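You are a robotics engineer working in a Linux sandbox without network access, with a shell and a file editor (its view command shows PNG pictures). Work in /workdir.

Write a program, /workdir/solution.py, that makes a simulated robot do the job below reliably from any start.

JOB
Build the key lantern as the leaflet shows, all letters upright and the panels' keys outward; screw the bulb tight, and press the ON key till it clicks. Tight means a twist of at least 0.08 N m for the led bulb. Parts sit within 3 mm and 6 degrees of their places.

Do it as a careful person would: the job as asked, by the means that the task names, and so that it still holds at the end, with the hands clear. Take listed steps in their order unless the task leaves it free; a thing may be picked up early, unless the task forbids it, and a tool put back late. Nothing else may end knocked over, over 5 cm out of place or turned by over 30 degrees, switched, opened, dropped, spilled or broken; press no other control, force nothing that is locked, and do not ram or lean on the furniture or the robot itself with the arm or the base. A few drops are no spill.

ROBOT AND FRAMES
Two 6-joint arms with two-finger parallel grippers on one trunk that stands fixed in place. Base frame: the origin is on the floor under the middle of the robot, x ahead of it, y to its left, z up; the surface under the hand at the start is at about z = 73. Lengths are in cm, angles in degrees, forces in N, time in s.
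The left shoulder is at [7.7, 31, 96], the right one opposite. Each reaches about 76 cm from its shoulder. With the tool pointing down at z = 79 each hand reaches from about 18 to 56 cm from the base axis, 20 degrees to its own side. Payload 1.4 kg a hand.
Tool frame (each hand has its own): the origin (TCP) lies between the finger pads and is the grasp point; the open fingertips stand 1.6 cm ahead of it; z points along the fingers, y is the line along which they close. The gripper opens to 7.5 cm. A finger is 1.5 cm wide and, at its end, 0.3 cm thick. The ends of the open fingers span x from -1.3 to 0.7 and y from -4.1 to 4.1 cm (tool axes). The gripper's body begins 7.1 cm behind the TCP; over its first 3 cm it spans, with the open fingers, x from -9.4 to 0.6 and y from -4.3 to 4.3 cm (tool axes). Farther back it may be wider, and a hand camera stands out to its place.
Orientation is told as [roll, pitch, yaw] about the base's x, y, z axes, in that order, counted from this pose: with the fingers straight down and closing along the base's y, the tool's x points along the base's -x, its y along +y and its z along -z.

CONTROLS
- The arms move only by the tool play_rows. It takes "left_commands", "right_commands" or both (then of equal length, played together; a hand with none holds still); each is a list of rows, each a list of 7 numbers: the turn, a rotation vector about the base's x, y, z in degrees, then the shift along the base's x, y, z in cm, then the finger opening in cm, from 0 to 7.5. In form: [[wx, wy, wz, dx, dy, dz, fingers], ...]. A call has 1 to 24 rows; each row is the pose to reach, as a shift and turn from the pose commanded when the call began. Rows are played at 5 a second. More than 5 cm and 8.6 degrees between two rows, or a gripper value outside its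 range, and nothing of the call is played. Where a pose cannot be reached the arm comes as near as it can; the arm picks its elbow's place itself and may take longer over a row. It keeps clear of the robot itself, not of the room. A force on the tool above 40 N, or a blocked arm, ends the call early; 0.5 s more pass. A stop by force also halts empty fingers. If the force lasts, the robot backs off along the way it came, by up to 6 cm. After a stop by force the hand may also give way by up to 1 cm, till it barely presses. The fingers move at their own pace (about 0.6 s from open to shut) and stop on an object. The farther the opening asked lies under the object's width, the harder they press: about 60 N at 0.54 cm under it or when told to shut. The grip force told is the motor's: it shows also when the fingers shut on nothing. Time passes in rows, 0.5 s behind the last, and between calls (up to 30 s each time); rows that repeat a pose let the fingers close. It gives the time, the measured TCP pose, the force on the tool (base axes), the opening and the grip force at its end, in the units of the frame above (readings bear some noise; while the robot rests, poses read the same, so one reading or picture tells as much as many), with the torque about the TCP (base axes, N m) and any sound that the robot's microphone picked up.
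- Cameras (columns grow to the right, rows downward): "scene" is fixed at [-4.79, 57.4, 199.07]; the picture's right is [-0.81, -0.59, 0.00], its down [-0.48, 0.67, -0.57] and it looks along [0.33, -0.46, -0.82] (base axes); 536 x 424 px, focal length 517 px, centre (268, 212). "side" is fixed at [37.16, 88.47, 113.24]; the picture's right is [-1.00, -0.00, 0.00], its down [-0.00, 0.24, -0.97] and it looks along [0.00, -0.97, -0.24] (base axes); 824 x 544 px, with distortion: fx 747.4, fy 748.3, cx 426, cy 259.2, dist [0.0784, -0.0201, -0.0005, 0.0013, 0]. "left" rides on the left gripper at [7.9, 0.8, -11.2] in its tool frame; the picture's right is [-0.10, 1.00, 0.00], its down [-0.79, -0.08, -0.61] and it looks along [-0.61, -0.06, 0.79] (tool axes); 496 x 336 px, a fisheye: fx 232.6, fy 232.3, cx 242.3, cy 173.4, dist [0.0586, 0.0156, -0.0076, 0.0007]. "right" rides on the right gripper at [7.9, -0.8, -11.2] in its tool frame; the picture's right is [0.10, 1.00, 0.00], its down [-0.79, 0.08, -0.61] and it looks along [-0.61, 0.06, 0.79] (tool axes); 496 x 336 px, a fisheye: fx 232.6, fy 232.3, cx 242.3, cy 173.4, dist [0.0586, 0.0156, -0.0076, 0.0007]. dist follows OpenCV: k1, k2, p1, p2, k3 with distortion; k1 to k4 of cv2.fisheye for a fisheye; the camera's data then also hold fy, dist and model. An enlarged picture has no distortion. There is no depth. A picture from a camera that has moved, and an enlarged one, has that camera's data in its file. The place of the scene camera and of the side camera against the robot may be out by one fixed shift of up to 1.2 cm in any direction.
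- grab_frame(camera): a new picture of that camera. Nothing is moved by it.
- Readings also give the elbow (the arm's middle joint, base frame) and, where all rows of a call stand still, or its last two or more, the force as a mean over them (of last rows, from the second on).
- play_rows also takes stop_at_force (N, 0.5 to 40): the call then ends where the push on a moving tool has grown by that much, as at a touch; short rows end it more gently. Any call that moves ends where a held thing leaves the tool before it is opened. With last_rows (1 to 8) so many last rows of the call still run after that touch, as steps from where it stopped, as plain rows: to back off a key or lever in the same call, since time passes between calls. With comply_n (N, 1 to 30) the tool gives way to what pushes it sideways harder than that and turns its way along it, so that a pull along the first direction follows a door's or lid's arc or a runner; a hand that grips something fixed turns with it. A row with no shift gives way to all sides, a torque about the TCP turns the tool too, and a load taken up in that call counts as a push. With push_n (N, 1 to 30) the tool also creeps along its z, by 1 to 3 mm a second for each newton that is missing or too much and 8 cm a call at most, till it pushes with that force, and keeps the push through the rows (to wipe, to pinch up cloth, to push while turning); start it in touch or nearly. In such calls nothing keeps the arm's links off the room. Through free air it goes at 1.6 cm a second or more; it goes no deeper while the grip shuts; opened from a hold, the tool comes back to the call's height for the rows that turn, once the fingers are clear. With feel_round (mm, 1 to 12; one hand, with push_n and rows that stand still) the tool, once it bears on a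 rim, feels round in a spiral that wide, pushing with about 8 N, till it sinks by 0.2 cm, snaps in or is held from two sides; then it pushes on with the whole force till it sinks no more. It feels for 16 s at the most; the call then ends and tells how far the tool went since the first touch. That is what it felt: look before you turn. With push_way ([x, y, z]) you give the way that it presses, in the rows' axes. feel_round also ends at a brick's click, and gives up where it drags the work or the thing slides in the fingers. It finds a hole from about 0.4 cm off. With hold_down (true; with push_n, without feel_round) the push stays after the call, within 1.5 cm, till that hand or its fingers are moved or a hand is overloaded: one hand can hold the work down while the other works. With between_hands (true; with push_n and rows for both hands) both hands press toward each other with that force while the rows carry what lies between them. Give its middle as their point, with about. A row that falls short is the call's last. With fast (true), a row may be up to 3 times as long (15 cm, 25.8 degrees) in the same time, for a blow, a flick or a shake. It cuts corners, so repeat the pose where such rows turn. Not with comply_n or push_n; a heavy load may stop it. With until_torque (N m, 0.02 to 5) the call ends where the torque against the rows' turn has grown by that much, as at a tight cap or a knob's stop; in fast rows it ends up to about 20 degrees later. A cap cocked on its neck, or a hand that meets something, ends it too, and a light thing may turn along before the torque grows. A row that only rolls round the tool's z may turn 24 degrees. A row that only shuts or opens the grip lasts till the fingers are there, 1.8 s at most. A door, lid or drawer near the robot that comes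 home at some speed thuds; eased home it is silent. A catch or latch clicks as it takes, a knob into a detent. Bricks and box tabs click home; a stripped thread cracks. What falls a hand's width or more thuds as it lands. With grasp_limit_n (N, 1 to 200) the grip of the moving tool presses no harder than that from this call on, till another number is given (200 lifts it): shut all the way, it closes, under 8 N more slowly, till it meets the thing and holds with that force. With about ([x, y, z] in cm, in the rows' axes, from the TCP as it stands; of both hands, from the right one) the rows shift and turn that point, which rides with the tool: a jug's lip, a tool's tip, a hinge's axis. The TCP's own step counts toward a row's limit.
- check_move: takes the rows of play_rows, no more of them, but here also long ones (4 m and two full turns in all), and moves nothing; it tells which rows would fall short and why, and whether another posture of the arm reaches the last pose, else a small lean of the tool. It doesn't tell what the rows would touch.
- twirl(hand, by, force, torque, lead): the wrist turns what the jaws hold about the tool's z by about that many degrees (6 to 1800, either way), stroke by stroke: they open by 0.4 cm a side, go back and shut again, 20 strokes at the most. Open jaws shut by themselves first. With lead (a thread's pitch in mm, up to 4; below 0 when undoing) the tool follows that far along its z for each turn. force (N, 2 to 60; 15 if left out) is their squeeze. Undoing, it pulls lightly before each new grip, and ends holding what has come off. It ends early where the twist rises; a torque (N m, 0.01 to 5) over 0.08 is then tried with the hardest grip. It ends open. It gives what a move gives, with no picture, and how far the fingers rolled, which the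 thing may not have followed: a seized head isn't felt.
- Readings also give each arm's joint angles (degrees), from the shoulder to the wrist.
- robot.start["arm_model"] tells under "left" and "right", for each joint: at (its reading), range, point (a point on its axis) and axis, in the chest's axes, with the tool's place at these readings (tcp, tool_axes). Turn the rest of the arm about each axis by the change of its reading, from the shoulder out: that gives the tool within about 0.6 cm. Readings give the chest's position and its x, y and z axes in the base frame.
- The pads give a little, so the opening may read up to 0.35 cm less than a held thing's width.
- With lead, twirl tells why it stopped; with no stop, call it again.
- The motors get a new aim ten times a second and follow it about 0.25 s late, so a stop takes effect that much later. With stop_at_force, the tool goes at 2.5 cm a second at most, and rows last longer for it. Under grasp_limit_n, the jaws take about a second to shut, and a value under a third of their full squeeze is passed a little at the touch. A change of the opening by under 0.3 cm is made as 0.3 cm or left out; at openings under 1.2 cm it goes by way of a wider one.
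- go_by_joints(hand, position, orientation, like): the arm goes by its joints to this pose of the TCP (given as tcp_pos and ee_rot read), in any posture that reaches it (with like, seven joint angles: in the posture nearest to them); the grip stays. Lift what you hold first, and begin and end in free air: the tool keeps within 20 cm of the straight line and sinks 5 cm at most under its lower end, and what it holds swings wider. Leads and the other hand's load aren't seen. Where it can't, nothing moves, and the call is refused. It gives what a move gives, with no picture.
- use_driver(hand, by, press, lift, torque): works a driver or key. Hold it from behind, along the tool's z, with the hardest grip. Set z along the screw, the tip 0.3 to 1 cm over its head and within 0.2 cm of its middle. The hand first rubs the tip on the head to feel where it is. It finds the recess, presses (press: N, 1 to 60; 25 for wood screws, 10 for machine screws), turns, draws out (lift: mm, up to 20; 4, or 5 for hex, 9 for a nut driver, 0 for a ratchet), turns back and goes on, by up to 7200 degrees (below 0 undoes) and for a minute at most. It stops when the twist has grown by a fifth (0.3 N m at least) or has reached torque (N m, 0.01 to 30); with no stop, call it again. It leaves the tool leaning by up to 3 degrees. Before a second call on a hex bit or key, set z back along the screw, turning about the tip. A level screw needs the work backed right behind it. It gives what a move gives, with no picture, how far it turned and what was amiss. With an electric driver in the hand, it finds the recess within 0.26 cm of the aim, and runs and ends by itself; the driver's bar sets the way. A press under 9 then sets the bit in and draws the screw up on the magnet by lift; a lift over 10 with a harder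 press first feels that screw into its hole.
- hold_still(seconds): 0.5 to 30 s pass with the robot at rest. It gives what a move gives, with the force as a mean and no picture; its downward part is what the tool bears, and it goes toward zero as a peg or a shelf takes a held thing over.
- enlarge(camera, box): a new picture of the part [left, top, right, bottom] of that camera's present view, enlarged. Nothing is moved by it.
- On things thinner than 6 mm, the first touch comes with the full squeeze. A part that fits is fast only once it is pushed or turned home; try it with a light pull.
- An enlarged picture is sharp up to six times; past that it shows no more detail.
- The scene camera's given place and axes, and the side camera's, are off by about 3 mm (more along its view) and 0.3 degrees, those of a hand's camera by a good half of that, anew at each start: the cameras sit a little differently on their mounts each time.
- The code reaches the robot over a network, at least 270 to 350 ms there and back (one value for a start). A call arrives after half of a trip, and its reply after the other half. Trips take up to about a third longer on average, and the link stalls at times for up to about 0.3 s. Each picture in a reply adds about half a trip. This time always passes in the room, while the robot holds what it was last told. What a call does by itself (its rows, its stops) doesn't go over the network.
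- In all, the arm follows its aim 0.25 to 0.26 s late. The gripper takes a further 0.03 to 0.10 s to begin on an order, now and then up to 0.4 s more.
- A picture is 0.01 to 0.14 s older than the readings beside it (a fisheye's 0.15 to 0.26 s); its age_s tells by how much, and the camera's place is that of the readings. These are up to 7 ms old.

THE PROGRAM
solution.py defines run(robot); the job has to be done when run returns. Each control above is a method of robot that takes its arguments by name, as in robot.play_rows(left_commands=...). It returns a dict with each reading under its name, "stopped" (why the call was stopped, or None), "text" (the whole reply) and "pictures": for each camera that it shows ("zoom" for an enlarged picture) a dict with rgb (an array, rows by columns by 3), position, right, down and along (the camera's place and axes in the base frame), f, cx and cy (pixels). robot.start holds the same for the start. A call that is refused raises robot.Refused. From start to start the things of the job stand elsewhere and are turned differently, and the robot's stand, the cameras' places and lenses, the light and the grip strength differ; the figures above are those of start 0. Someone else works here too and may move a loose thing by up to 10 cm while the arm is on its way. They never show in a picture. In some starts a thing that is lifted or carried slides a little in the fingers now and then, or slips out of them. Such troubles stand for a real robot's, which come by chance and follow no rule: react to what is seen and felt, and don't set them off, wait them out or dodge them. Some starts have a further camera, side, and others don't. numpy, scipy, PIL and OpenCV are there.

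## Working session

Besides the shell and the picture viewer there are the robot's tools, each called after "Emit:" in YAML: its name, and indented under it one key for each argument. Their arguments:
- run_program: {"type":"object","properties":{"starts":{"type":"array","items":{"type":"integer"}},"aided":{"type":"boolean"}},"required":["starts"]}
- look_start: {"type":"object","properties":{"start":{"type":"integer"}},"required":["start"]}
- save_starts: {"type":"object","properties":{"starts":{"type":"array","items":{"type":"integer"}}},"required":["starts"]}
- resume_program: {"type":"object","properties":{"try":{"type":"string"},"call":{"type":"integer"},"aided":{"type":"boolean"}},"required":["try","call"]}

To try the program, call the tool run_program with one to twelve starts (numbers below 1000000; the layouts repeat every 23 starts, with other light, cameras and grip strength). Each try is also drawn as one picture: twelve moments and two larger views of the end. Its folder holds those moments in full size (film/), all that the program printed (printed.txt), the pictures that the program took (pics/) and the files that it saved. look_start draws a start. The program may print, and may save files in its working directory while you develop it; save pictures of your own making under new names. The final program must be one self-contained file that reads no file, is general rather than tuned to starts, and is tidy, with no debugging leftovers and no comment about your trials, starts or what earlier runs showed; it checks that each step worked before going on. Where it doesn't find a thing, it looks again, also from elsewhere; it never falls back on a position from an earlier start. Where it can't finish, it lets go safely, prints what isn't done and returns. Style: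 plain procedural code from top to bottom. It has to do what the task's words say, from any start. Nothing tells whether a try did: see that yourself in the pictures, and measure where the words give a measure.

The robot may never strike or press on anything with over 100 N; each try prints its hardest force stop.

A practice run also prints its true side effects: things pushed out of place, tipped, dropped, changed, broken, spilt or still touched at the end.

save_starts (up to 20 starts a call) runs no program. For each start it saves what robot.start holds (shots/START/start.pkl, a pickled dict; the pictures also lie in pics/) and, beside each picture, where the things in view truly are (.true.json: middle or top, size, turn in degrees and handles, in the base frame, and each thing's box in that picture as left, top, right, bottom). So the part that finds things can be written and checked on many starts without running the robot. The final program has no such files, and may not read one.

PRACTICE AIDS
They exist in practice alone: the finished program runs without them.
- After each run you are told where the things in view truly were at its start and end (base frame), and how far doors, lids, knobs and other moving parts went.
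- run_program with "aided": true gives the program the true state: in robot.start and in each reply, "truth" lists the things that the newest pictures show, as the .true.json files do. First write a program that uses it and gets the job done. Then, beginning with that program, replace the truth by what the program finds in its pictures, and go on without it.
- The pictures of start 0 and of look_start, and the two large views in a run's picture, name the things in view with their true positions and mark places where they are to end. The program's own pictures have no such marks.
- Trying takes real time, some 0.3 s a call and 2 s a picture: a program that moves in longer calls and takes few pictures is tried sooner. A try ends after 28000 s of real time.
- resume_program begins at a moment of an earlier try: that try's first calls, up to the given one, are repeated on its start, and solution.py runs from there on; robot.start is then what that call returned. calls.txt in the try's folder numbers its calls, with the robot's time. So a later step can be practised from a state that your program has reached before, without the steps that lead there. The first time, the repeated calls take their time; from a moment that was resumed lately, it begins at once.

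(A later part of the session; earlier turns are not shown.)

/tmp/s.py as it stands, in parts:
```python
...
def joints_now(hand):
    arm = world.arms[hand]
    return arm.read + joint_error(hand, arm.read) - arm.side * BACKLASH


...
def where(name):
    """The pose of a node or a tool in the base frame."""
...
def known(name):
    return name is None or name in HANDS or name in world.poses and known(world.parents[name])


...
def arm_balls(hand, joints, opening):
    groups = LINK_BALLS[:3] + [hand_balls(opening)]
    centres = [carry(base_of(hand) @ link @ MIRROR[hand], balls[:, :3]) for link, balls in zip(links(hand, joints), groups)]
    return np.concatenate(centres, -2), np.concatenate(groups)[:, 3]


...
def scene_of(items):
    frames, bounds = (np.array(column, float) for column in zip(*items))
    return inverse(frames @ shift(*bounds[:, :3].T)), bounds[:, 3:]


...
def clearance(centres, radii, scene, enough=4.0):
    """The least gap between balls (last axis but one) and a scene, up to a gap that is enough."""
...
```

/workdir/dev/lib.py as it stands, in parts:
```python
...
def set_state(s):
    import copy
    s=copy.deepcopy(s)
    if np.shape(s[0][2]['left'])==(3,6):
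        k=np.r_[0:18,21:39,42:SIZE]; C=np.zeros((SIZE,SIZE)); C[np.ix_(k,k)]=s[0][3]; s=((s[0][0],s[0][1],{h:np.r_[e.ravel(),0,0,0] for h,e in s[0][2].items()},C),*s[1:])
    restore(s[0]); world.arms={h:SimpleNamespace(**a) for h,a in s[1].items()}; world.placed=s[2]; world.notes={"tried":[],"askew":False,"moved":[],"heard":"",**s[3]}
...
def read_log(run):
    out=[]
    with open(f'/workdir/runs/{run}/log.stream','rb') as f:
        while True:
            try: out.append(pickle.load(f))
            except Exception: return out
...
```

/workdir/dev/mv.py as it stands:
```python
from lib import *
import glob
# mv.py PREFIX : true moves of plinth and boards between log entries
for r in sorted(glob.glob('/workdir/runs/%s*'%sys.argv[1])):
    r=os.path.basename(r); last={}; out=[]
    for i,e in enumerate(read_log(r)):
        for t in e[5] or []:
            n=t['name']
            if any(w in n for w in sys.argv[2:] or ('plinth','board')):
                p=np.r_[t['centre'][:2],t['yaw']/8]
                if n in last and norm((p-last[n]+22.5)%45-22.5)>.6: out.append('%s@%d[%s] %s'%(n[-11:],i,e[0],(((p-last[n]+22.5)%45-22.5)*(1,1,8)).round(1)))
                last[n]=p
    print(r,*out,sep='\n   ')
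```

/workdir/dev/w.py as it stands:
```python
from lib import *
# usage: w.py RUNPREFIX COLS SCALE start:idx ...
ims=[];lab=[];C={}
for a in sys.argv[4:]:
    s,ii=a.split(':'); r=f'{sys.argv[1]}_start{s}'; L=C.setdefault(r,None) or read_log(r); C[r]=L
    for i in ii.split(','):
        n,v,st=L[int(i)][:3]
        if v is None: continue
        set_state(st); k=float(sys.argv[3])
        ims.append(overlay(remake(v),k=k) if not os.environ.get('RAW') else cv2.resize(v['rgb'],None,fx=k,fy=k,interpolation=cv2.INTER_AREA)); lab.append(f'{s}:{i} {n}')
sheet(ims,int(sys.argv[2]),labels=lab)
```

Emit:
run_program:
  starts: [6017,6040,6063,6086,6109,6132,6155,6178]
  aided: true

```text
start 6017: the program ran to its end; ended at 392 s after 185 calls; force stops 0; side effects: none; picture: runs/045_start6017/film.png
truly, at the start (base frame, cm): lantern plinth middle [48.7, -2.9, 75.7], turned 13.0 degrees; frosted tube middle [43.3, 17.3, 77.9], turned 105.0 degrees; corner post middle [53.5, -20.6, 81.1], turned 90.0 degrees; corner post middle [53.5, -26.2, 81.1], turned 0.0 degrees; corner post middle [53.5, -31.8, 81.1], turned 90.0 degrees; corner post middle [53.5, -37.4, 81.1], turned 180.0 degrees; cream key panel middle [35.8, 29.1, 79.4], turned -91.0 degrees; red key panel middle [41.2, 29.0, 79.4], turned -91.0 degrees; cream key panel middle [51.9, 28.7, 79.4], turned -91.0 degrees; red key panel middle [46.5, 28.8, 79.4], turned -91.0 degrees; top frame middle [35.2, -26.5, 74.5], turned 47.0 degrees; lantern roof middle [34.0, -42.8, 75.3], turned 91.0 degrees; led bulb middle [31.6, 18.0, 75.0], turned -161.0 degrees; red keycap middle [59.3, -20.5, 73.9], turned 96.0 degrees; post board middle [44.8, -29.0, 74.5], turned -90.0 degrees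; panel board middle [44.4, 23.9, 74.9], turned -91.0 degrees
truly, at the end (base frame, cm): lantern plinth middle [37.2, -2.1, 75.7], turned 2.0 degrees; frosted tube middle [43.3, 17.3, 77.9], turned 105.0 degrees; corner post middle [53.5, -20.6, 81.1], turned 89.0 degrees; corner post middle [53.5, -26.2, 81.1], turned 0.0 degrees; corner post middle [53.5, -31.8, 81.1], turned 90.0 degrees; corner post middle [53.5, -37.4, 81.1], turned 180.0 degrees; cream key panel middle [35.8, 29.1, 79.4], turned -91.0 degrees; red key panel middle [41.2, 29.0, 79.4], turned -91.0 degrees; cream key panel middle [51.9, 28.7, 79.4], turned -91.0 degrees; red key panel middle [46.5, 28.8, 79.4], turned -91.0 degrees; top frame middle [35.2, -26.5, 74.5], turned 47.0 degrees; lantern roof middle [30.7, -46.7, 74.6], turned 92.0 degrees; led bulb middle [31.6, 18.0, 75.0], turned -161.0 degrees; red keycap middle [37.4, -9.0, 77.4], turned 2.0 degrees; post board middle [44.8, -29.0, 74.5], turned -90.0 degrees; panel board middle [44.4, 23.9, 74.9], turned -91.0 degrees
cpu 72 placed 1

start 6040: the program ran to its end; ended at 604 s after 260 calls; force stops 0; side effects: none; picture: runs/045_start6040/film.png
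truly, at the start (base frame, cm): lantern plinth middle [48.7, -2.9, 75.7], turned 13.0 degrees; frosted tube middle [43.3, 17.3, 77.9], turned 105.0 degrees; corner post middle [53.5, -20.6, 81.1], turned 90.0 degrees; corner post middle [53.5, -26.2, 81.1], turned 0.0 degrees; corner post middle [53.5, -31.8, 81.1], turned 90.0 degrees; corner post middle [53.5, -37.4, 81.1], turned 180.0 degrees; cream key panel middle [35.8, 29.1, 79.4], turned -91.0 degrees; red key panel middle [41.2, 29.0, 79.4], turned -91.0 degrees; cream key panel middle [51.9, 28.7, 79.4], turned -91.0 degrees; red key panel middle [46.5, 28.8, 79.4], turned -91.0 degrees; top frame middle [35.2, -26.5, 74.5], turned 47.0 degrees; lantern roof middle [34.0, -42.8, 75.3], turned 91.0 degrees; led bulb middle [31.6, 18.0, 75.0], turned -161.0 degrees; red keycap middle [59.3, -20.5, 73.9], turned 96.0 degrees; post board middle [44.8, -29.0, 74.5], turned -90.0 degrees; panel board middle [44.4, 23.9, 74.9], turned -91.0 degrees
truly, at the end (base frame, cm): lantern plinth middle [37.3, 0.5, 75.7], turned -88.0 degrees; frosted tube middle [43.3, 17.3, 77.9], turned 105.0 degrees; corner post middle [51.9, -20.0, 81.1], turned 93.0 degrees; corner post middle [52.3, -25.6, 81.1], turned 3.0 degrees; corner post middle [52.5, -31.2, 81.1], turned 93.0 degrees; corner post middle [52.8, -36.7, 81.1], turned -177.0 degrees; cream key panel middle [35.8, 29.1, 79.4], turned -91.0 degrees; red key panel middle [41.2, 29.0, 79.4], turned -91.0 degrees; cream key panel middle [51.9, 28.7, 79.4], turned -91.0 degrees; red key panel middle [46.5, 28.8, 79.4], turned -91.0 degrees; top frame middle [34.0, -26.8, 74.5], turned 50.0 degrees; lantern roof middle [33.6, -43.1, 75.3], turned 93.0 degrees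; led bulb middle [31.6, 18.0, 75.0], turned -161.0 degrees; red keycap middle [30.4, 0.2, 77.4], turned -85.0 degrees; post board middle [43.7, -28.8, 74.5], turned -87.0 degrees; panel board middle [44.4, 23.9, 74.9], turned -91.0 degrees
cpu 104 placed 1

start 6063: the program ran to its end; ended at 413 s after 194 calls; force stops 0; side effects: none; picture: runs/045_start6063/film.png
truly, at the start (base frame, cm): lantern plinth middle [48.7, -2.9, 75.7], turned 13.0 degrees; frosted tube middle [43.3, 17.3, 77.9], turned 105.0 degrees; corner post middle [53.5, -20.6, 81.1], turned 90.0 degrees; corner post middle [53.5, -26.2, 81.1], turned 0.0 degrees; corner post middle [53.5, -31.8, 81.1], turned 90.0 degrees; corner post middle [53.5, -37.4, 81.1], turned 180.0 degrees; cream key panel middle [35.7, 29.1, 79.4], turned -91.0 degrees; red key panel middle [41.1, 29.0, 79.4], turned -91.0 degrees; cream key panel middle [51.9, 28.7, 79.4], turned -91.0 degrees; red key panel middle [46.5, 28.8, 79.4], turned -91.0 degrees; top frame middle [35.2, -26.5, 74.5], turned 47.0 degrees; lantern roof middle [34.0, -42.8, 75.3], turned 91.0 degrees; led bulb middle [31.6, 18.0, 75.0], turned -161.0 degrees; red keycap middle [59.3, -20.5, 73.9], turned 96.0 degrees; post board middle [44.8, -29.0, 74.5], turned -90.0 degrees; panel board middle [44.4, 23.9, 74.9], turned -91.0 degrees
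truly, at the end (base frame, cm): lantern plinth middle [36.6, 0.9, 75.7], turned 84.0 degrees; frosted tube middle [43.3, 17.3, 77.9], turned 105.0 degrees; corner post middle [53.5, -20.6, 81.1], turned 90.0 degrees; corner post middle [53.5, -26.2, 81.1], turned 0.0 degrees; corner post middle [53.5, -31.8, 81.1], turned 90.0 degrees; corner post middle [53.5, -37.4, 81.1], turned 180.0 degrees; cream key panel middle [35.7, 29.1, 79.4], turned -91.0 degrees; red key panel middle [41.1, 29.0, 79.4], turned -91.0 degrees; cream key panel middle [51.9, 28.7, 79.4], turned -91.0 degrees; red key panel middle [46.5, 28.8, 79.4], turned -91.0 degrees; top frame middle [35.2, -26.5, 74.5], turned 47.0 degrees; lantern roof middle [34.0, -42.8, 75.3], turned 91.0 degrees; led bulb middle [31.6, 18.0, 75.0], turned -161.0 degrees; red keycap middle [43.4, 0.2, 77.4], turned 87.0 degrees; post board middle [44.8, -29.0, 74.5], turned -90.0 degrees; panel board middle [44.4, 23.9, 74.9], turned -91.0 degrees
cpu 69 placed 1

start 6086: the program ran to its end; ended at 427 s after 206 calls; force stops 0; side effects: none; picture: runs/045_start6086/film.png
truly, at the start (base frame, cm): lantern plinth middle [48.7, -2.9, 75.7], turned 13.0 degrees; frosted tube middle [43.3, 17.3, 77.9], turned 105.0 degrees; corner post middle [53.5, -20.6, 81.1], turned 90.0 degrees; corner post middle [53.5, -26.2, 81.1], turned 0.0 degrees; corner post middle [53.5, -31.8, 81.1], turned 90.0 degrees; corner post middle [53.5, -37.4, 81.1], turned 180.0 degrees; cream key panel middle [35.8, 29.1, 79.4], turned -91.0 degrees; red key panel middle [41.2, 29.0, 79.4], turned -91.0 degrees; cream key panel middle [51.9, 28.7, 79.4], turned -91.0 degrees; red key panel middle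 [46.5, 28.8, 79.4], turned -91.0 degrees; top frame middle [35.2, -26.5, 74.5], turned 47.0 degrees; lantern roof middle [34.0, -42.8, 75.3], turned 91.0 degrees; led bulb middle [31.6, 18.0, 75.0], turned -161.0 degrees; red keycap middle [59.3, -20.5, 73.9], turned 96.0 degrees; panel board middle [44.4, 23.9, 74.9], turned -91.0 degrees; post board middle [44.8, -29.0, 74.5], turned -90.0 degrees
truly, at the end (base frame, cm): lantern plinth middle [37.2, -2.1, 75.7], turned 0.0 degrees; frosted tube middle [43.3, 17.3, 77.9], turned 105.0 degrees; corner post middle [53.5, -20.6, 81.1], turned 90.0 degrees; corner post middle [53.5, -26.2, 81.1], turned 0.0 degrees; corner post middle [53.5, -31.8, 81.1], turned 90.0 degrees; corner post middle [53.5, -37.4, 81.1], turned 180.0 degrees; cream key panel middle [35.8, 29.1, 79.4], turned -91.0 degrees; red key panel middle [41.2, 29.0, 79.4], turned -91.0 degrees; cream key panel middle [51.9, 28.7, 79.4], turned -91.0 degrees; red key panel middle [46.5, 28.8, 79.4], turned -91.0 degrees; top frame middle [35.2, -26.5, 74.5], turned 47.0 degrees; lantern roof middle [37.9, -49.4, 74.6], turned 89.0 degrees; led bulb middle [31.6, 18.0, 75.0], turned -161.0 degrees; red keycap middle [37.1, -9.0, 77.4], turned 0.0 degrees; post board middle [44.8, -29.0, 74.5], turned -90.0 degrees; panel board middle [44.4, 23.9, 74.9], turned -91.0 degrees
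cpu 88 placed 1

start 6109: the program ran to its end; ended at 413 s after 186 calls; force stops 0; side effects: none; picture: runs/045_start6109/film.png
truly, at the start (base frame, cm): lantern plinth middle [48.7, -2.9, 75.7], turned 13.0 degrees; frosted tube middle [43.3, 17.3, 77.9], turned 105.0 degrees; corner post middle [53.5, -20.6, 81.1], turned 90.0 degrees; corner post middle [53.5, -26.2, 81.1], turned 0.0 degrees; corner post middle [53.5, -31.8, 81.1], turned 90.0 degrees; corner post middle [53.5, -37.4, 81.1], turned 180.0 degrees; cream key panel middle [35.8, 29.1, 79.4], turned -91.0 degrees; red key panel middle [41.2, 29.0, 79.4], turned -91.0 degrees; cream key panel middle [51.9, 28.7, 79.4], turned -91.0 degrees; red key panel middle [46.5, 28.8, 79.4], turned -91.0 degrees; top frame middle [35.2, -26.5, 74.5], turned 47.0 degrees; lantern roof middle [34.0, -42.8, 75.3], turned 91.0 degrees; led bulb middle [31.6, 18.0, 75.0], turned -161.0 degrees; red keycap middle [59.3, -20.5, 73.9], turned 96.0 degrees; panel board middle [44.4, 23.9, 74.9], turned -91.0 degrees; post board middle [44.8, -29.0, 74.5], turned -90.0 degrees
truly, at the end (base frame, cm): lantern plinth middle [36.6, 0.0, 75.7], turned 87.0 degrees; frosted tube middle [43.3, 17.3, 77.9], turned 105.0 degrees; corner post middle [53.5, -20.6, 81.1], turned 90.0 degrees; corner post middle [53.5, -26.2, 81.1], turned 0.0 degrees; corner post middle [53.5, -31.8, 81.1], turned 90.0 degrees; corner post middle [53.5, -37.4, 81.1], turned 180.0 degrees; cream key panel middle [35.8, 29.1, 79.4], turned -91.0 degrees; red key panel middle [41.2, 29.0, 79.4], turned -91.0 degrees; cream key panel middle [51.9, 28.7, 79.4], turned -91.0 degrees; red key panel middle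 [46.5, 28.8, 79.4], turned -91.0 degrees; top frame middle [35.2, -26.5, 74.5], turned 47.0 degrees; lantern roof middle [34.0, -42.8, 75.3], turned 91.0 degrees; led bulb middle [31.6, 18.0, 75.0], turned -161.0 degrees; red keycap middle [43.5, -0.4, 77.4], turned 86.0 degrees; post board middle [44.8, -29.0, 74.5], turned -90.0 degrees; panel board middle [44.4, 23.9, 74.9], turned -91.0 degrees
cpu 75 placed 1

start 6132: the program ran to its end; ended at 411 s after 191 calls; force stops 0; side effects: none; picture: runs/045_start6132/film.png
truly, at the start (base frame, cm): lantern plinth middle [48.7, -2.9, 75.7], turned 13.0 degrees; frosted tube middle [43.3, 17.3, 77.9], turned 105.0 degrees; corner post middle [53.5, -20.6, 81.1], turned 90.0 degrees; corner post middle [53.5, -26.2, 81.1], turned 0.0 degrees; corner post middle [53.5, -31.8, 81.1], turned 90.0 degrees; corner post middle [53.5, -37.4, 81.1], turned 180.0 degrees; cream key panel middle [35.8, 29.1, 79.4], turned -91.0 degrees; red key panel middle [41.2, 29.0, 79.4], turned -91.0 degrees; cream key panel middle [51.9, 28.7, 79.4], turned -91.0 degrees; red key panel middle [46.5, 28.8, 79.4], turned -91.0 degrees; top frame middle [35.2, -26.5, 74.5], turned 47.0 degrees; lantern roof middle [34.0, -42.8, 75.3], turned 91.0 degrees; led bulb middle [31.6, 18.0, 75.0], turned -161.0 degrees; red keycap middle [59.3, -20.5, 73.9], turned 96.0 degrees; post board middle [44.8, -29.0, 74.5], turned -90.0 degrees; panel board middle [44.4, 23.9, 74.9], turned -91.0 degrees
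truly, at the end (base frame, cm): lantern plinth middle [37.4, 1.9, 75.7], turned -95.0 degrees; frosted tube middle [43.3, 17.3, 77.9], turned 105.0 degrees; corner post middle [53.5, -20.6, 81.1], turned 90.0 degrees; corner post middle [53.5, -26.2, 81.1], turned 0.0 degrees; corner post middle [53.5, -31.8, 81.1], turned 90.0 degrees; corner post middle [53.5, -37.4, 81.1], turned 180.0 degrees; cream key panel middle [35.8, 29.1, 79.4], turned -91.0 degrees; red key panel middle [41.2, 29.0, 79.4], turned -91.0 degrees; cream key panel middle [51.9, 28.7, 79.4], turned -91.0 degrees; red key panel middle [46.5, 28.8, 79.4], turned -91.0 degrees; top frame middle [35.2, -26.5, 74.5], turned 47.0 degrees; lantern roof middle [34.0, -42.8, 75.3], turned 91.0 degrees; led bulb middle [31.6, 18.0, 75.0], turned -161.0 degrees; red keycap middle [30.5, 2.5, 77.4], turned -96.0 degrees; post board middle [44.8, -29.0, 74.5], turned -90.0 degrees; panel board middle [44.4, 23.9, 74.9], turned -91.0 degrees
cpu 75 placed 1

start 6155: the program ran to its end; ended at 402 s after 188 calls; force stops 0; side effects: none; picture: runs/045_start6155/film.png
truly, at the start (base frame, cm): lantern plinth middle [48.7, -2.9, 75.7], turned 13.0 degrees; frosted tube middle [43.3, 17.3, 77.9], turned 105.0 degrees; corner post middle [53.5, -20.6, 81.1], turned 90.0 degrees; corner post middle [53.5, -26.2, 81.1], turned 0.0 degrees; corner post middle [53.5, -31.8, 81.1], turned 90.0 degrees; corner post middle [53.5, -37.4, 81.1], turned 180.0 degrees; cream key panel middle [35.8, 29.1, 79.4], turned -91.0 degrees; red key panel middle [41.2, 29.0, 79.4], turned -91.0 degrees; cream key panel middle [51.9, 28.7, 79.4], turned -91.0 degrees; red key panel middle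 [46.5, 28.8, 79.4], turned -91.0 degrees; top frame middle [35.2, -26.5, 74.5], turned 47.0 degrees; lantern roof middle [34.0, -42.8, 75.3], turned 91.0 degrees; led bulb middle [31.6, 18.0, 75.0], turned -161.0 degrees; red keycap middle [59.3, -20.5, 73.9], turned 96.0 degrees; panel board middle [44.4, 23.9, 74.9], turned -91.0 degrees; post board middle [44.8, -29.0, 74.5], turned -90.0 degrees
truly, at the end (base frame, cm): lantern plinth middle [36.7, -0.4, 75.7], turned 84.0 degrees; frosted tube middle [43.3, 17.3, 77.9], turned 105.0 degrees; corner post middle [53.4, -20.6, 81.1], turned 90.0 degrees; corner post middle [53.5, -26.2, 81.1], turned 0.0 degrees; corner post middle [53.5, -31.8, 81.1], turned 90.0 degrees; corner post middle [53.5, -37.4, 81.1], turned 180.0 degrees; cream key panel middle [35.8, 29.1, 79.4], turned -91.0 degrees; red key panel middle [41.2, 29.0, 79.4], turned -91.0 degrees; cream key panel middle [51.9, 28.7, 79.4], turned -91.0 degrees; red key panel middle [46.5, 28.8, 79.4], turned -91.0 degrees; top frame middle [35.2, -26.5, 74.5], turned 47.0 degrees; lantern roof middle [34.0, -42.8, 75.3], turned 91.0 degrees; led bulb middle [31.6, 18.0, 75.0], turned -161.0 degrees; red keycap middle [43.6, -1.1, 77.4], turned 82.0 degrees; post board middle [44.8, -29.0, 74.5], turned -90.0 degrees; panel board middle [44.4, 23.9, 74.9], turned -91.0 degrees
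cpu 72 placed 1

start 6178: the program ran to its end; ended at 506 s after 230 calls; force stops 0; side effects: none; picture: runs/045_start6178/film.png
truly, at the start (base frame, cm): lantern plinth middle [48.7, -2.9, 75.7], turned 13.0 degrees; frosted tube middle [43.3, 17.3, 77.9], turned 105.0 degrees; corner post middle [53.5, -20.6, 81.1], turned 90.0 degrees; corner post middle [53.5, -26.2, 81.1], turned 0.0 degrees; corner post middle [53.5, -31.8, 81.1], turned 90.0 degrees; corner post middle [53.5, -37.4, 81.1], turned 180.0 degrees; cream key panel middle [35.8, 29.1, 79.4], turned -91.0 degrees; red key panel middle [41.2, 29.0, 79.4], turned -91.0 degrees; cream key panel middle [51.9, 28.7, 79.4], turned -91.0 degrees; red key panel middle [46.5, 28.8, 79.4], turned -91.0 degrees; top frame middle [35.2, -26.5, 74.5], turned 47.0 degrees; lantern roof middle [34.0, -42.8, 75.3], turned 91.0 degrees; led bulb middle [31.6, 18.0, 75.0], turned -161.0 degrees; red keycap middle [59.3, -20.5, 73.9], turned 96.0 degrees; panel board middle [44.4, 23.9, 74.9], turned -91.0 degrees; post board middle [44.8, -29.0, 74.5], turned -90.0 degrees
truly, at the end (base frame, cm): lantern plinth middle [37.8, 1.4, 75.7], turned -90.0 degrees; frosted tube middle [43.3, 17.3, 77.9], turned 105.0 degrees; corner post middle [53.4, -20.6, 81.1], turned 90.0 degrees; corner post middle [53.5, -26.2, 81.1], turned 0.0 degrees; corner post middle [53.5, -31.8, 81.1], turned 90.0 degrees; corner post middle [53.5, -37.4, 81.1], turned 180.0 degrees; cream key panel middle [35.8, 29.1, 79.4], turned -91.0 degrees; red key panel middle [41.2, 29.0, 79.4], turned -91.0 degrees; cream key panel middle [51.9, 28.7, 79.4], turned -91.0 degrees; red key panel middle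 [46.5, 28.8, 79.4], turned -91.0 degrees; top frame middle [35.2, -26.5, 74.5], turned 47.0 degrees; lantern roof middle [34.0, -42.8, 75.3], turned 91.0 degrees; led bulb middle [31.6, 18.0, 75.0], turned -161.0 degrees; red keycap middle [30.9, 1.4, 77.4], turned -90.0 degrees; post board middle [44.8, -29.0, 74.5], turned -90.0 degrees; panel board middle [44.4, 23.9, 74.9], turned -91.0 degrees
cpu 89 placed 1
```

```bash
cd /workdir; for s in 6017 6040 6063 6086 6109 6132 6155 6178; do echo == $s; grep -E "TROUBLE|plan |leans|stopover" runs/045_start$s/log.txt | cut -c1-100; done; cd dev; python3 mv.py 045_start6017 roof;  python3 mv.py 045_start6086 roof; python3 mv.py 045_start6040 board
```

```text
== 6017
 33 c59 t=131 plan plinth ('left', 9, 5, 20)
 43 c82 t=180 plan keycap ('right', 274, 62, 21)
 53 c96 t=208 stopover keycap [ 42.38 -34.37  74.67 203.56]
 63 c113 t=250 plan keycap ('right', 115, 15, 22)
 73 c125 t=272 stopover keycap [ 42.74 -19.44  74.24  94.08]
 82 c140 t=308 plan keycap ('right', 17, 12, 1)
== 6040
 63 c127 t=292 plan plinth ('left', 9, 5, 19)
 73 c151 t=347 plan keycap ('right', 284, 89, 23)
 83 c165 t=377 stopover keycap [ 37.98 -13.87  73.9  201.93]
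 88 c176 t=410 plan keycap ('left', 105, 18, 28)
 91 c181 t=431 TROUBLE keycap the keycap is not as it was
 94 c187 t=448 plan keycap ('left', 127, 37, 28)
102 c200 t=479 stopover keycap [ 35.69 -10.69  73.46  90.18]
108 c212 t=510 plan keycap ('right', 18, 13, 1)
== 6063
 37 c67 t=156 plan plinth ('left', 9, 5, 20)
 49 c90 t=205 plan keycap ('right', 264, 68, 20)
 59 c103 t=236 stopover keycap [ 33.32 -11.23  74.32 195.9 ]
 65 c116 t=263 plan keycap ('right', 109, 13, 13)
 74 c127 t=284 stopover keycap [ 39.9  -12.8   73.46 101.93]
 81 c140 t=311 plan keycap ('right', 25, 17, 15)
== 6086
 35 c60 t=136 plan plinth ('left', 9, 5, 20)
 46 c85 t=187 plan keycap ('right', 268, 60, 20)
 56 c96 t=208 stopover keycap [ 40.92 -37.6   74.78 211.49]
 66 c113 t=247 plan keycap ('right', 112, 14, 20)
 69 c116 t=257 TROUBLE keycap the roof has been moved
 78 c133 t=295 plan keycap ('right', 117, 24, 36)
 88 c145 t=321 stopover keycap [ 43.35 -35.51  74.34  89.42]
 96 c159 t=350 plan keycap ('right', 17, 12, 1)
== 6109
 39 c67 t=144 plan plinth ('left', 9, 5, 20)
 51 c91 t=197 plan keycap ('right', 267, 63, 20)
 61 c104 t=229 stopover keycap [ 36.16 -13.48  74.32 192.28]
 68 c117 t=258 plan keycap ('left', 116, 21, 36)
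 78 c129 t=289 stopover keycap [ 33.82 -11.4   73.46  93.44]
 85 c141 t=322 plan keycap ('left', 25, 18, 8)
== 6132
 37 c66 t=151 plan plinth ('left', 9, 5, 20)
 48 c91 t=202 plan keycap ('right', 171, 69, 20)
 58 c104 t=238 stopover keycap [ 44.45 -38.61  75.19  94.59]
 67 c121 t=279 plan keycap ('right', 103, 17, 30)
 78 c132 t=299 stopover keycap [ 32.84 -12.6   73.3   89.52]
 83 c145 t=326 plan keycap ('right', 18, 13, 2)
== 6155
 36 c65 t=140 plan plinth ('left', 9, 5, 20)
 48 c88 t=192 plan keycap ('right', 286, 86, 18)
 58 c102 t=222 stopover keycap [ 31.56 -14.45  74.32 202.49]
 66 c116 t=256 plan keycap ('left', 117, 24, 45)
 78 c129 t=290 stopover keycap [ 35.62 -13.99  73.3   91.83]
 85 c143 t=327 plan keycap ('right', 24, 15, 7)
== 6178
 32 c58 t=125 plan plinth ('left', 9, 5, 20)
 42 c81 t=174 TROUBLE keycap no way to bring the keycap to its place
 45 c88 t=197 plan keycap ('right', 149, 53, 17)
 55 c102 t=228 stopover keycap [ 46.79 -34.97  74.21 137.47]
 63 c118 t=272 plan keycap ('right', 216, 23, 11)
 73 c132 t=296 stopover keycap [ 31.37 -12.24  73.9  192.13]
 78 c144 t=316 plan keycap ('left', 105, 20, 29)
 82 c149 t=334 TROUBLE keycap the keycap is not as it was
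 85 c156 t=355 plan keycap ('left', 129, 42, 37)
 94 c170 t=388 stopover keycap [ 37.07 -10.94  73.46  85.88]
100 c183 t=418 plan keycap ('right', 18, 13, 1)
045_start6017
   antern roof@61[identify keycap] [-3.3 -3.9  1. ]
045_start6086
   antern roof@67[round post board] [ 3.9 -6.6 -2. ]
045_start6040
   post board@85[refit keycap] [-1.1  0.2  3. ]
```

```bash
cd /workdir/dev; cat > z.py <<'EOF'
from lib import *
for r,a,b in (('045_start6017',53,64),('045_start6086',56,70)):
    L=read_log(r)
    for i in range(a,b):
        set_state(L[i][2]); 
        if not known('roof'): continue
        sc=scene_of([(where('roof'),q) for q in SHAPES['roof']['bounds']]); c,rad=arm_balls('right',joints_now('right'),world.arms['right'].width)
        print(i,L[i][0],where('right')[:3,3],round(clearance(c,rad,sc,20.),1),[t['centre'] for t in L[i][5] if 'roof' in t['name']])
EOF
python3 z.py; grep -c "heard" ../runs/045_start6017/texts.txt ../runs/045_start6086/texts.txt;  grep -o "^[0-9]* \|heard[^|]*" ../runs/045_start6086/texts.txt | grep -B1 heard | tr '\n' ' '
```

```text
53 stopover keycap [ 59.08 -21.37  76.65] 16.6 [[34.0, -42.8, 75.3]]
54 crowded None [ 59.08 -21.37  76.65] 16.6 [[34.0, -42.8, 75.3]]
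55 round post board [ 41.9  -34.5   78.28] 4.6 [[34.0, -42.8, 75.3]]
56 round frame [ 41.9  -34.5   78.28] 4.6 [[34.0, -42.8, 75.3]]
57 round roof [ 41.9  -34.5   78.28] 4.6 [[34.0, -42.8, 75.3]]
58 refit keycap [ 41.89 -34.49  78.29] 4.6 [[34.0, -42.8, 75.3]]
59 identify keycap [ 37.75 -43.94  84.85] 5.2 [[34.0, -42.8, 75.3]]
60 identify keycap [ 44.37 -41.64  84.24] 8.1 [[34.0, -42.8, 75.3]]
61 identify keycap [ 40.88 -36.07  81.29] 5.5 [[30.7, -46.7, 74.6]]
62 left keycap [ 40.89 -36.06  81.32] 5.5 [[30.7, -46.7, 74.6]]
63 plan keycap [ 40.89 -36.06  81.32] 5.5 [[30.7, -46.7, 74.6]]
56 stopover keycap [ 58.81 -21.08  76.66] 16.6 [[34.0, -42.8, 75.3]]
57 crowded None [ 58.81 -21.08  76.66] 16.6 [[34.0, -42.8, 75.3]]
58 round post board [ 40.74 -37.24  78.02] 2.2 [[34.0, -42.8, 75.3]]
59 round frame [ 40.74 -37.24  78.02] 2.2 [[34.0, -42.8, 75.3]]
60 round roof [ 40.74 -37.24  78.02] 2.2 [[34.0, -42.8, 75.3]]
61 refit keycap [ 40.74 -37.22  78.03] 2.2 [[34.0, -42.8, 75.3]]
62 identify keycap [ 37.94 -33.65  85.4 ] 9.0 [[34.0, -42.8, 75.3]]
63 identify keycap [ 42.77 -33.92  83.03] 6.5 [[34.0, -42.8, 75.3]]
64 identify keycap [ 36.86 -29.49  84.89] 11.1 [[34.0, -42.8, 75.3]]
65 left keycap [ 36.86 -29.5   84.87] 11.1 [[34.0, -42.8, 75.3]]
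66 plan keycap [ 36.86 -29.5   84.87] 11.1 [[34.0, -42.8, 75.3]]
67 round post board [ 40.68 -36.18  78.04] 2.0 [[37.9, -49.4, 74.6]]
68 round roof [ 40.68 -36.18  78.04] 2.0 [[37.9, -49.4, 74.6]]
69 TROUBLE keycap [ 40.68 -36.18  78.04] 2.0 [[37.9, -49.4, 74.6]]
../runs/045_start6017/texts.txt:1
../runs/045_start6086/texts.txt:1
201  heard: snap 
```

```bash
cd /workdir/runs; for r in 03[6-9]_* 04[0-4]_*; do [ -f $r/log.txt ] && grep -B1 -E "left the tool|is not in the fingers" $r/log.txt | grep -v "^--" | awk -v r=$r '{ if ($4=="TROUBLE") printf "%s %s %s %s %s | prev %s | %s\n", r,$2,$5,$6,($0 ~ /left the tool/)?"left":"notin",p,gensub(/.*(row [0-9]+).*/,"\\1",1); p=$4 }' | cut -c1-90; done 2>/dev/null
```

```text
037_start174 c256 tube the left | prev closed | row 5
038_start232 c520 post 4 left | prev onward | row 6
038_start232 c569 post 4 left | prev closed | row 7
038_start248 c273 tube the left | prev onward | row 8
039_start255 c81 plinth the left | prev refit | row 14
039_start258 c456 panel 1 left | prev closed | row 5
039_start264 c77 plinth the left | prev refit | row 4
039_start269 c538 panel 2 left | prev onward | row 9
039_start275 c499 panel 1 left | prev sunk | row 5
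040_start306 c355 post 4 left | prev onward | row 11
040_start308 c107 plinth the left | prev refit | row 1
040_start308 c662 roof the left | prev onward | row 11
040_start315 c211 bulb the left | prev closed | row 6
040_start315 c563 panel 4 left | prev onward | row 8
044_start415 c599 panel 3 left | prev closed | row 5
044_start415 c629 panel 3 left | prev closed | row 5
044_start422 c81 plinth the left | prev refit | row 11
044_start422 c162 bulb the left | prev crowded | row 8
044_start422 c524 panel 2 left | prev refit | row 4
044_start422 c557 panel 2 left | prev closed | row 7
```

```bash
cd /workdir/dev; for a in 400:206 410:330; do s=${a%:*}; i=${a#*:}; sed -n "$((i-7)),$((i+2))p" ../runs/043_start$s/log.txt | cut -c1-110; done; python3 w.py 043 4 0.9 400:196,197,204,205 410:327,328,329
```

```text
198 c344 t=673 refit post 1 [ 0.7   1.   24.17 22.42 21.14]
199 c344 t=673 TROUBLE post 1 no hand can get at the post 1
200 c346 t=677 identify plinth [ 0.83 74.78  0.  ]
201 c349 t=682 TROUBLE post 1 the right arm was stopped: out of reach
202 c351 t=684 identify plinth [ 0.85 77.77  0.  ]
203 c353 t=689 identify post 1 [ 0.44 -0.72  0.  ]
204 c355 t=695 identify post 1 [ 0.89 42.06  0.  ]
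205 c357 t=700 refit post 1 [ 0.62  4.   18.38 18.7  13.6 ]
206 c357 t=700 TROUBLE post 1 no hand can get at the post 1
207 c359 t=704 identify plinth [ 0.73 55.56  0.  ]
322 c557 t=1090 wide right 
323 c559 t=1094 wide right 
324 c560 t=1094 identify panel 1 [ 0.78 16.51  0.  ]
325 c563 t=1105 identify panel 1 [ 0.76 19.28  0.  ]
326 c565 t=1110 refit panel 1 [ 0.97  1.   32.09 29.89 13.17]
327 c568 t=1118 identify plinth [  0.73 141.67   0.  ]
328 c571 t=1127 identify panel 1 [ 0.95 30.43  0.  ]
329 c573 t=1131 refit panel 1 [ 0.84  1.   23.81 21.93 19.73]
330 c573 t=1131 TROUBLE panel 1 no hand can get at the panel 1
331 c576 t=1139 identify plinth [  0.73 141.71   0.  ]
```

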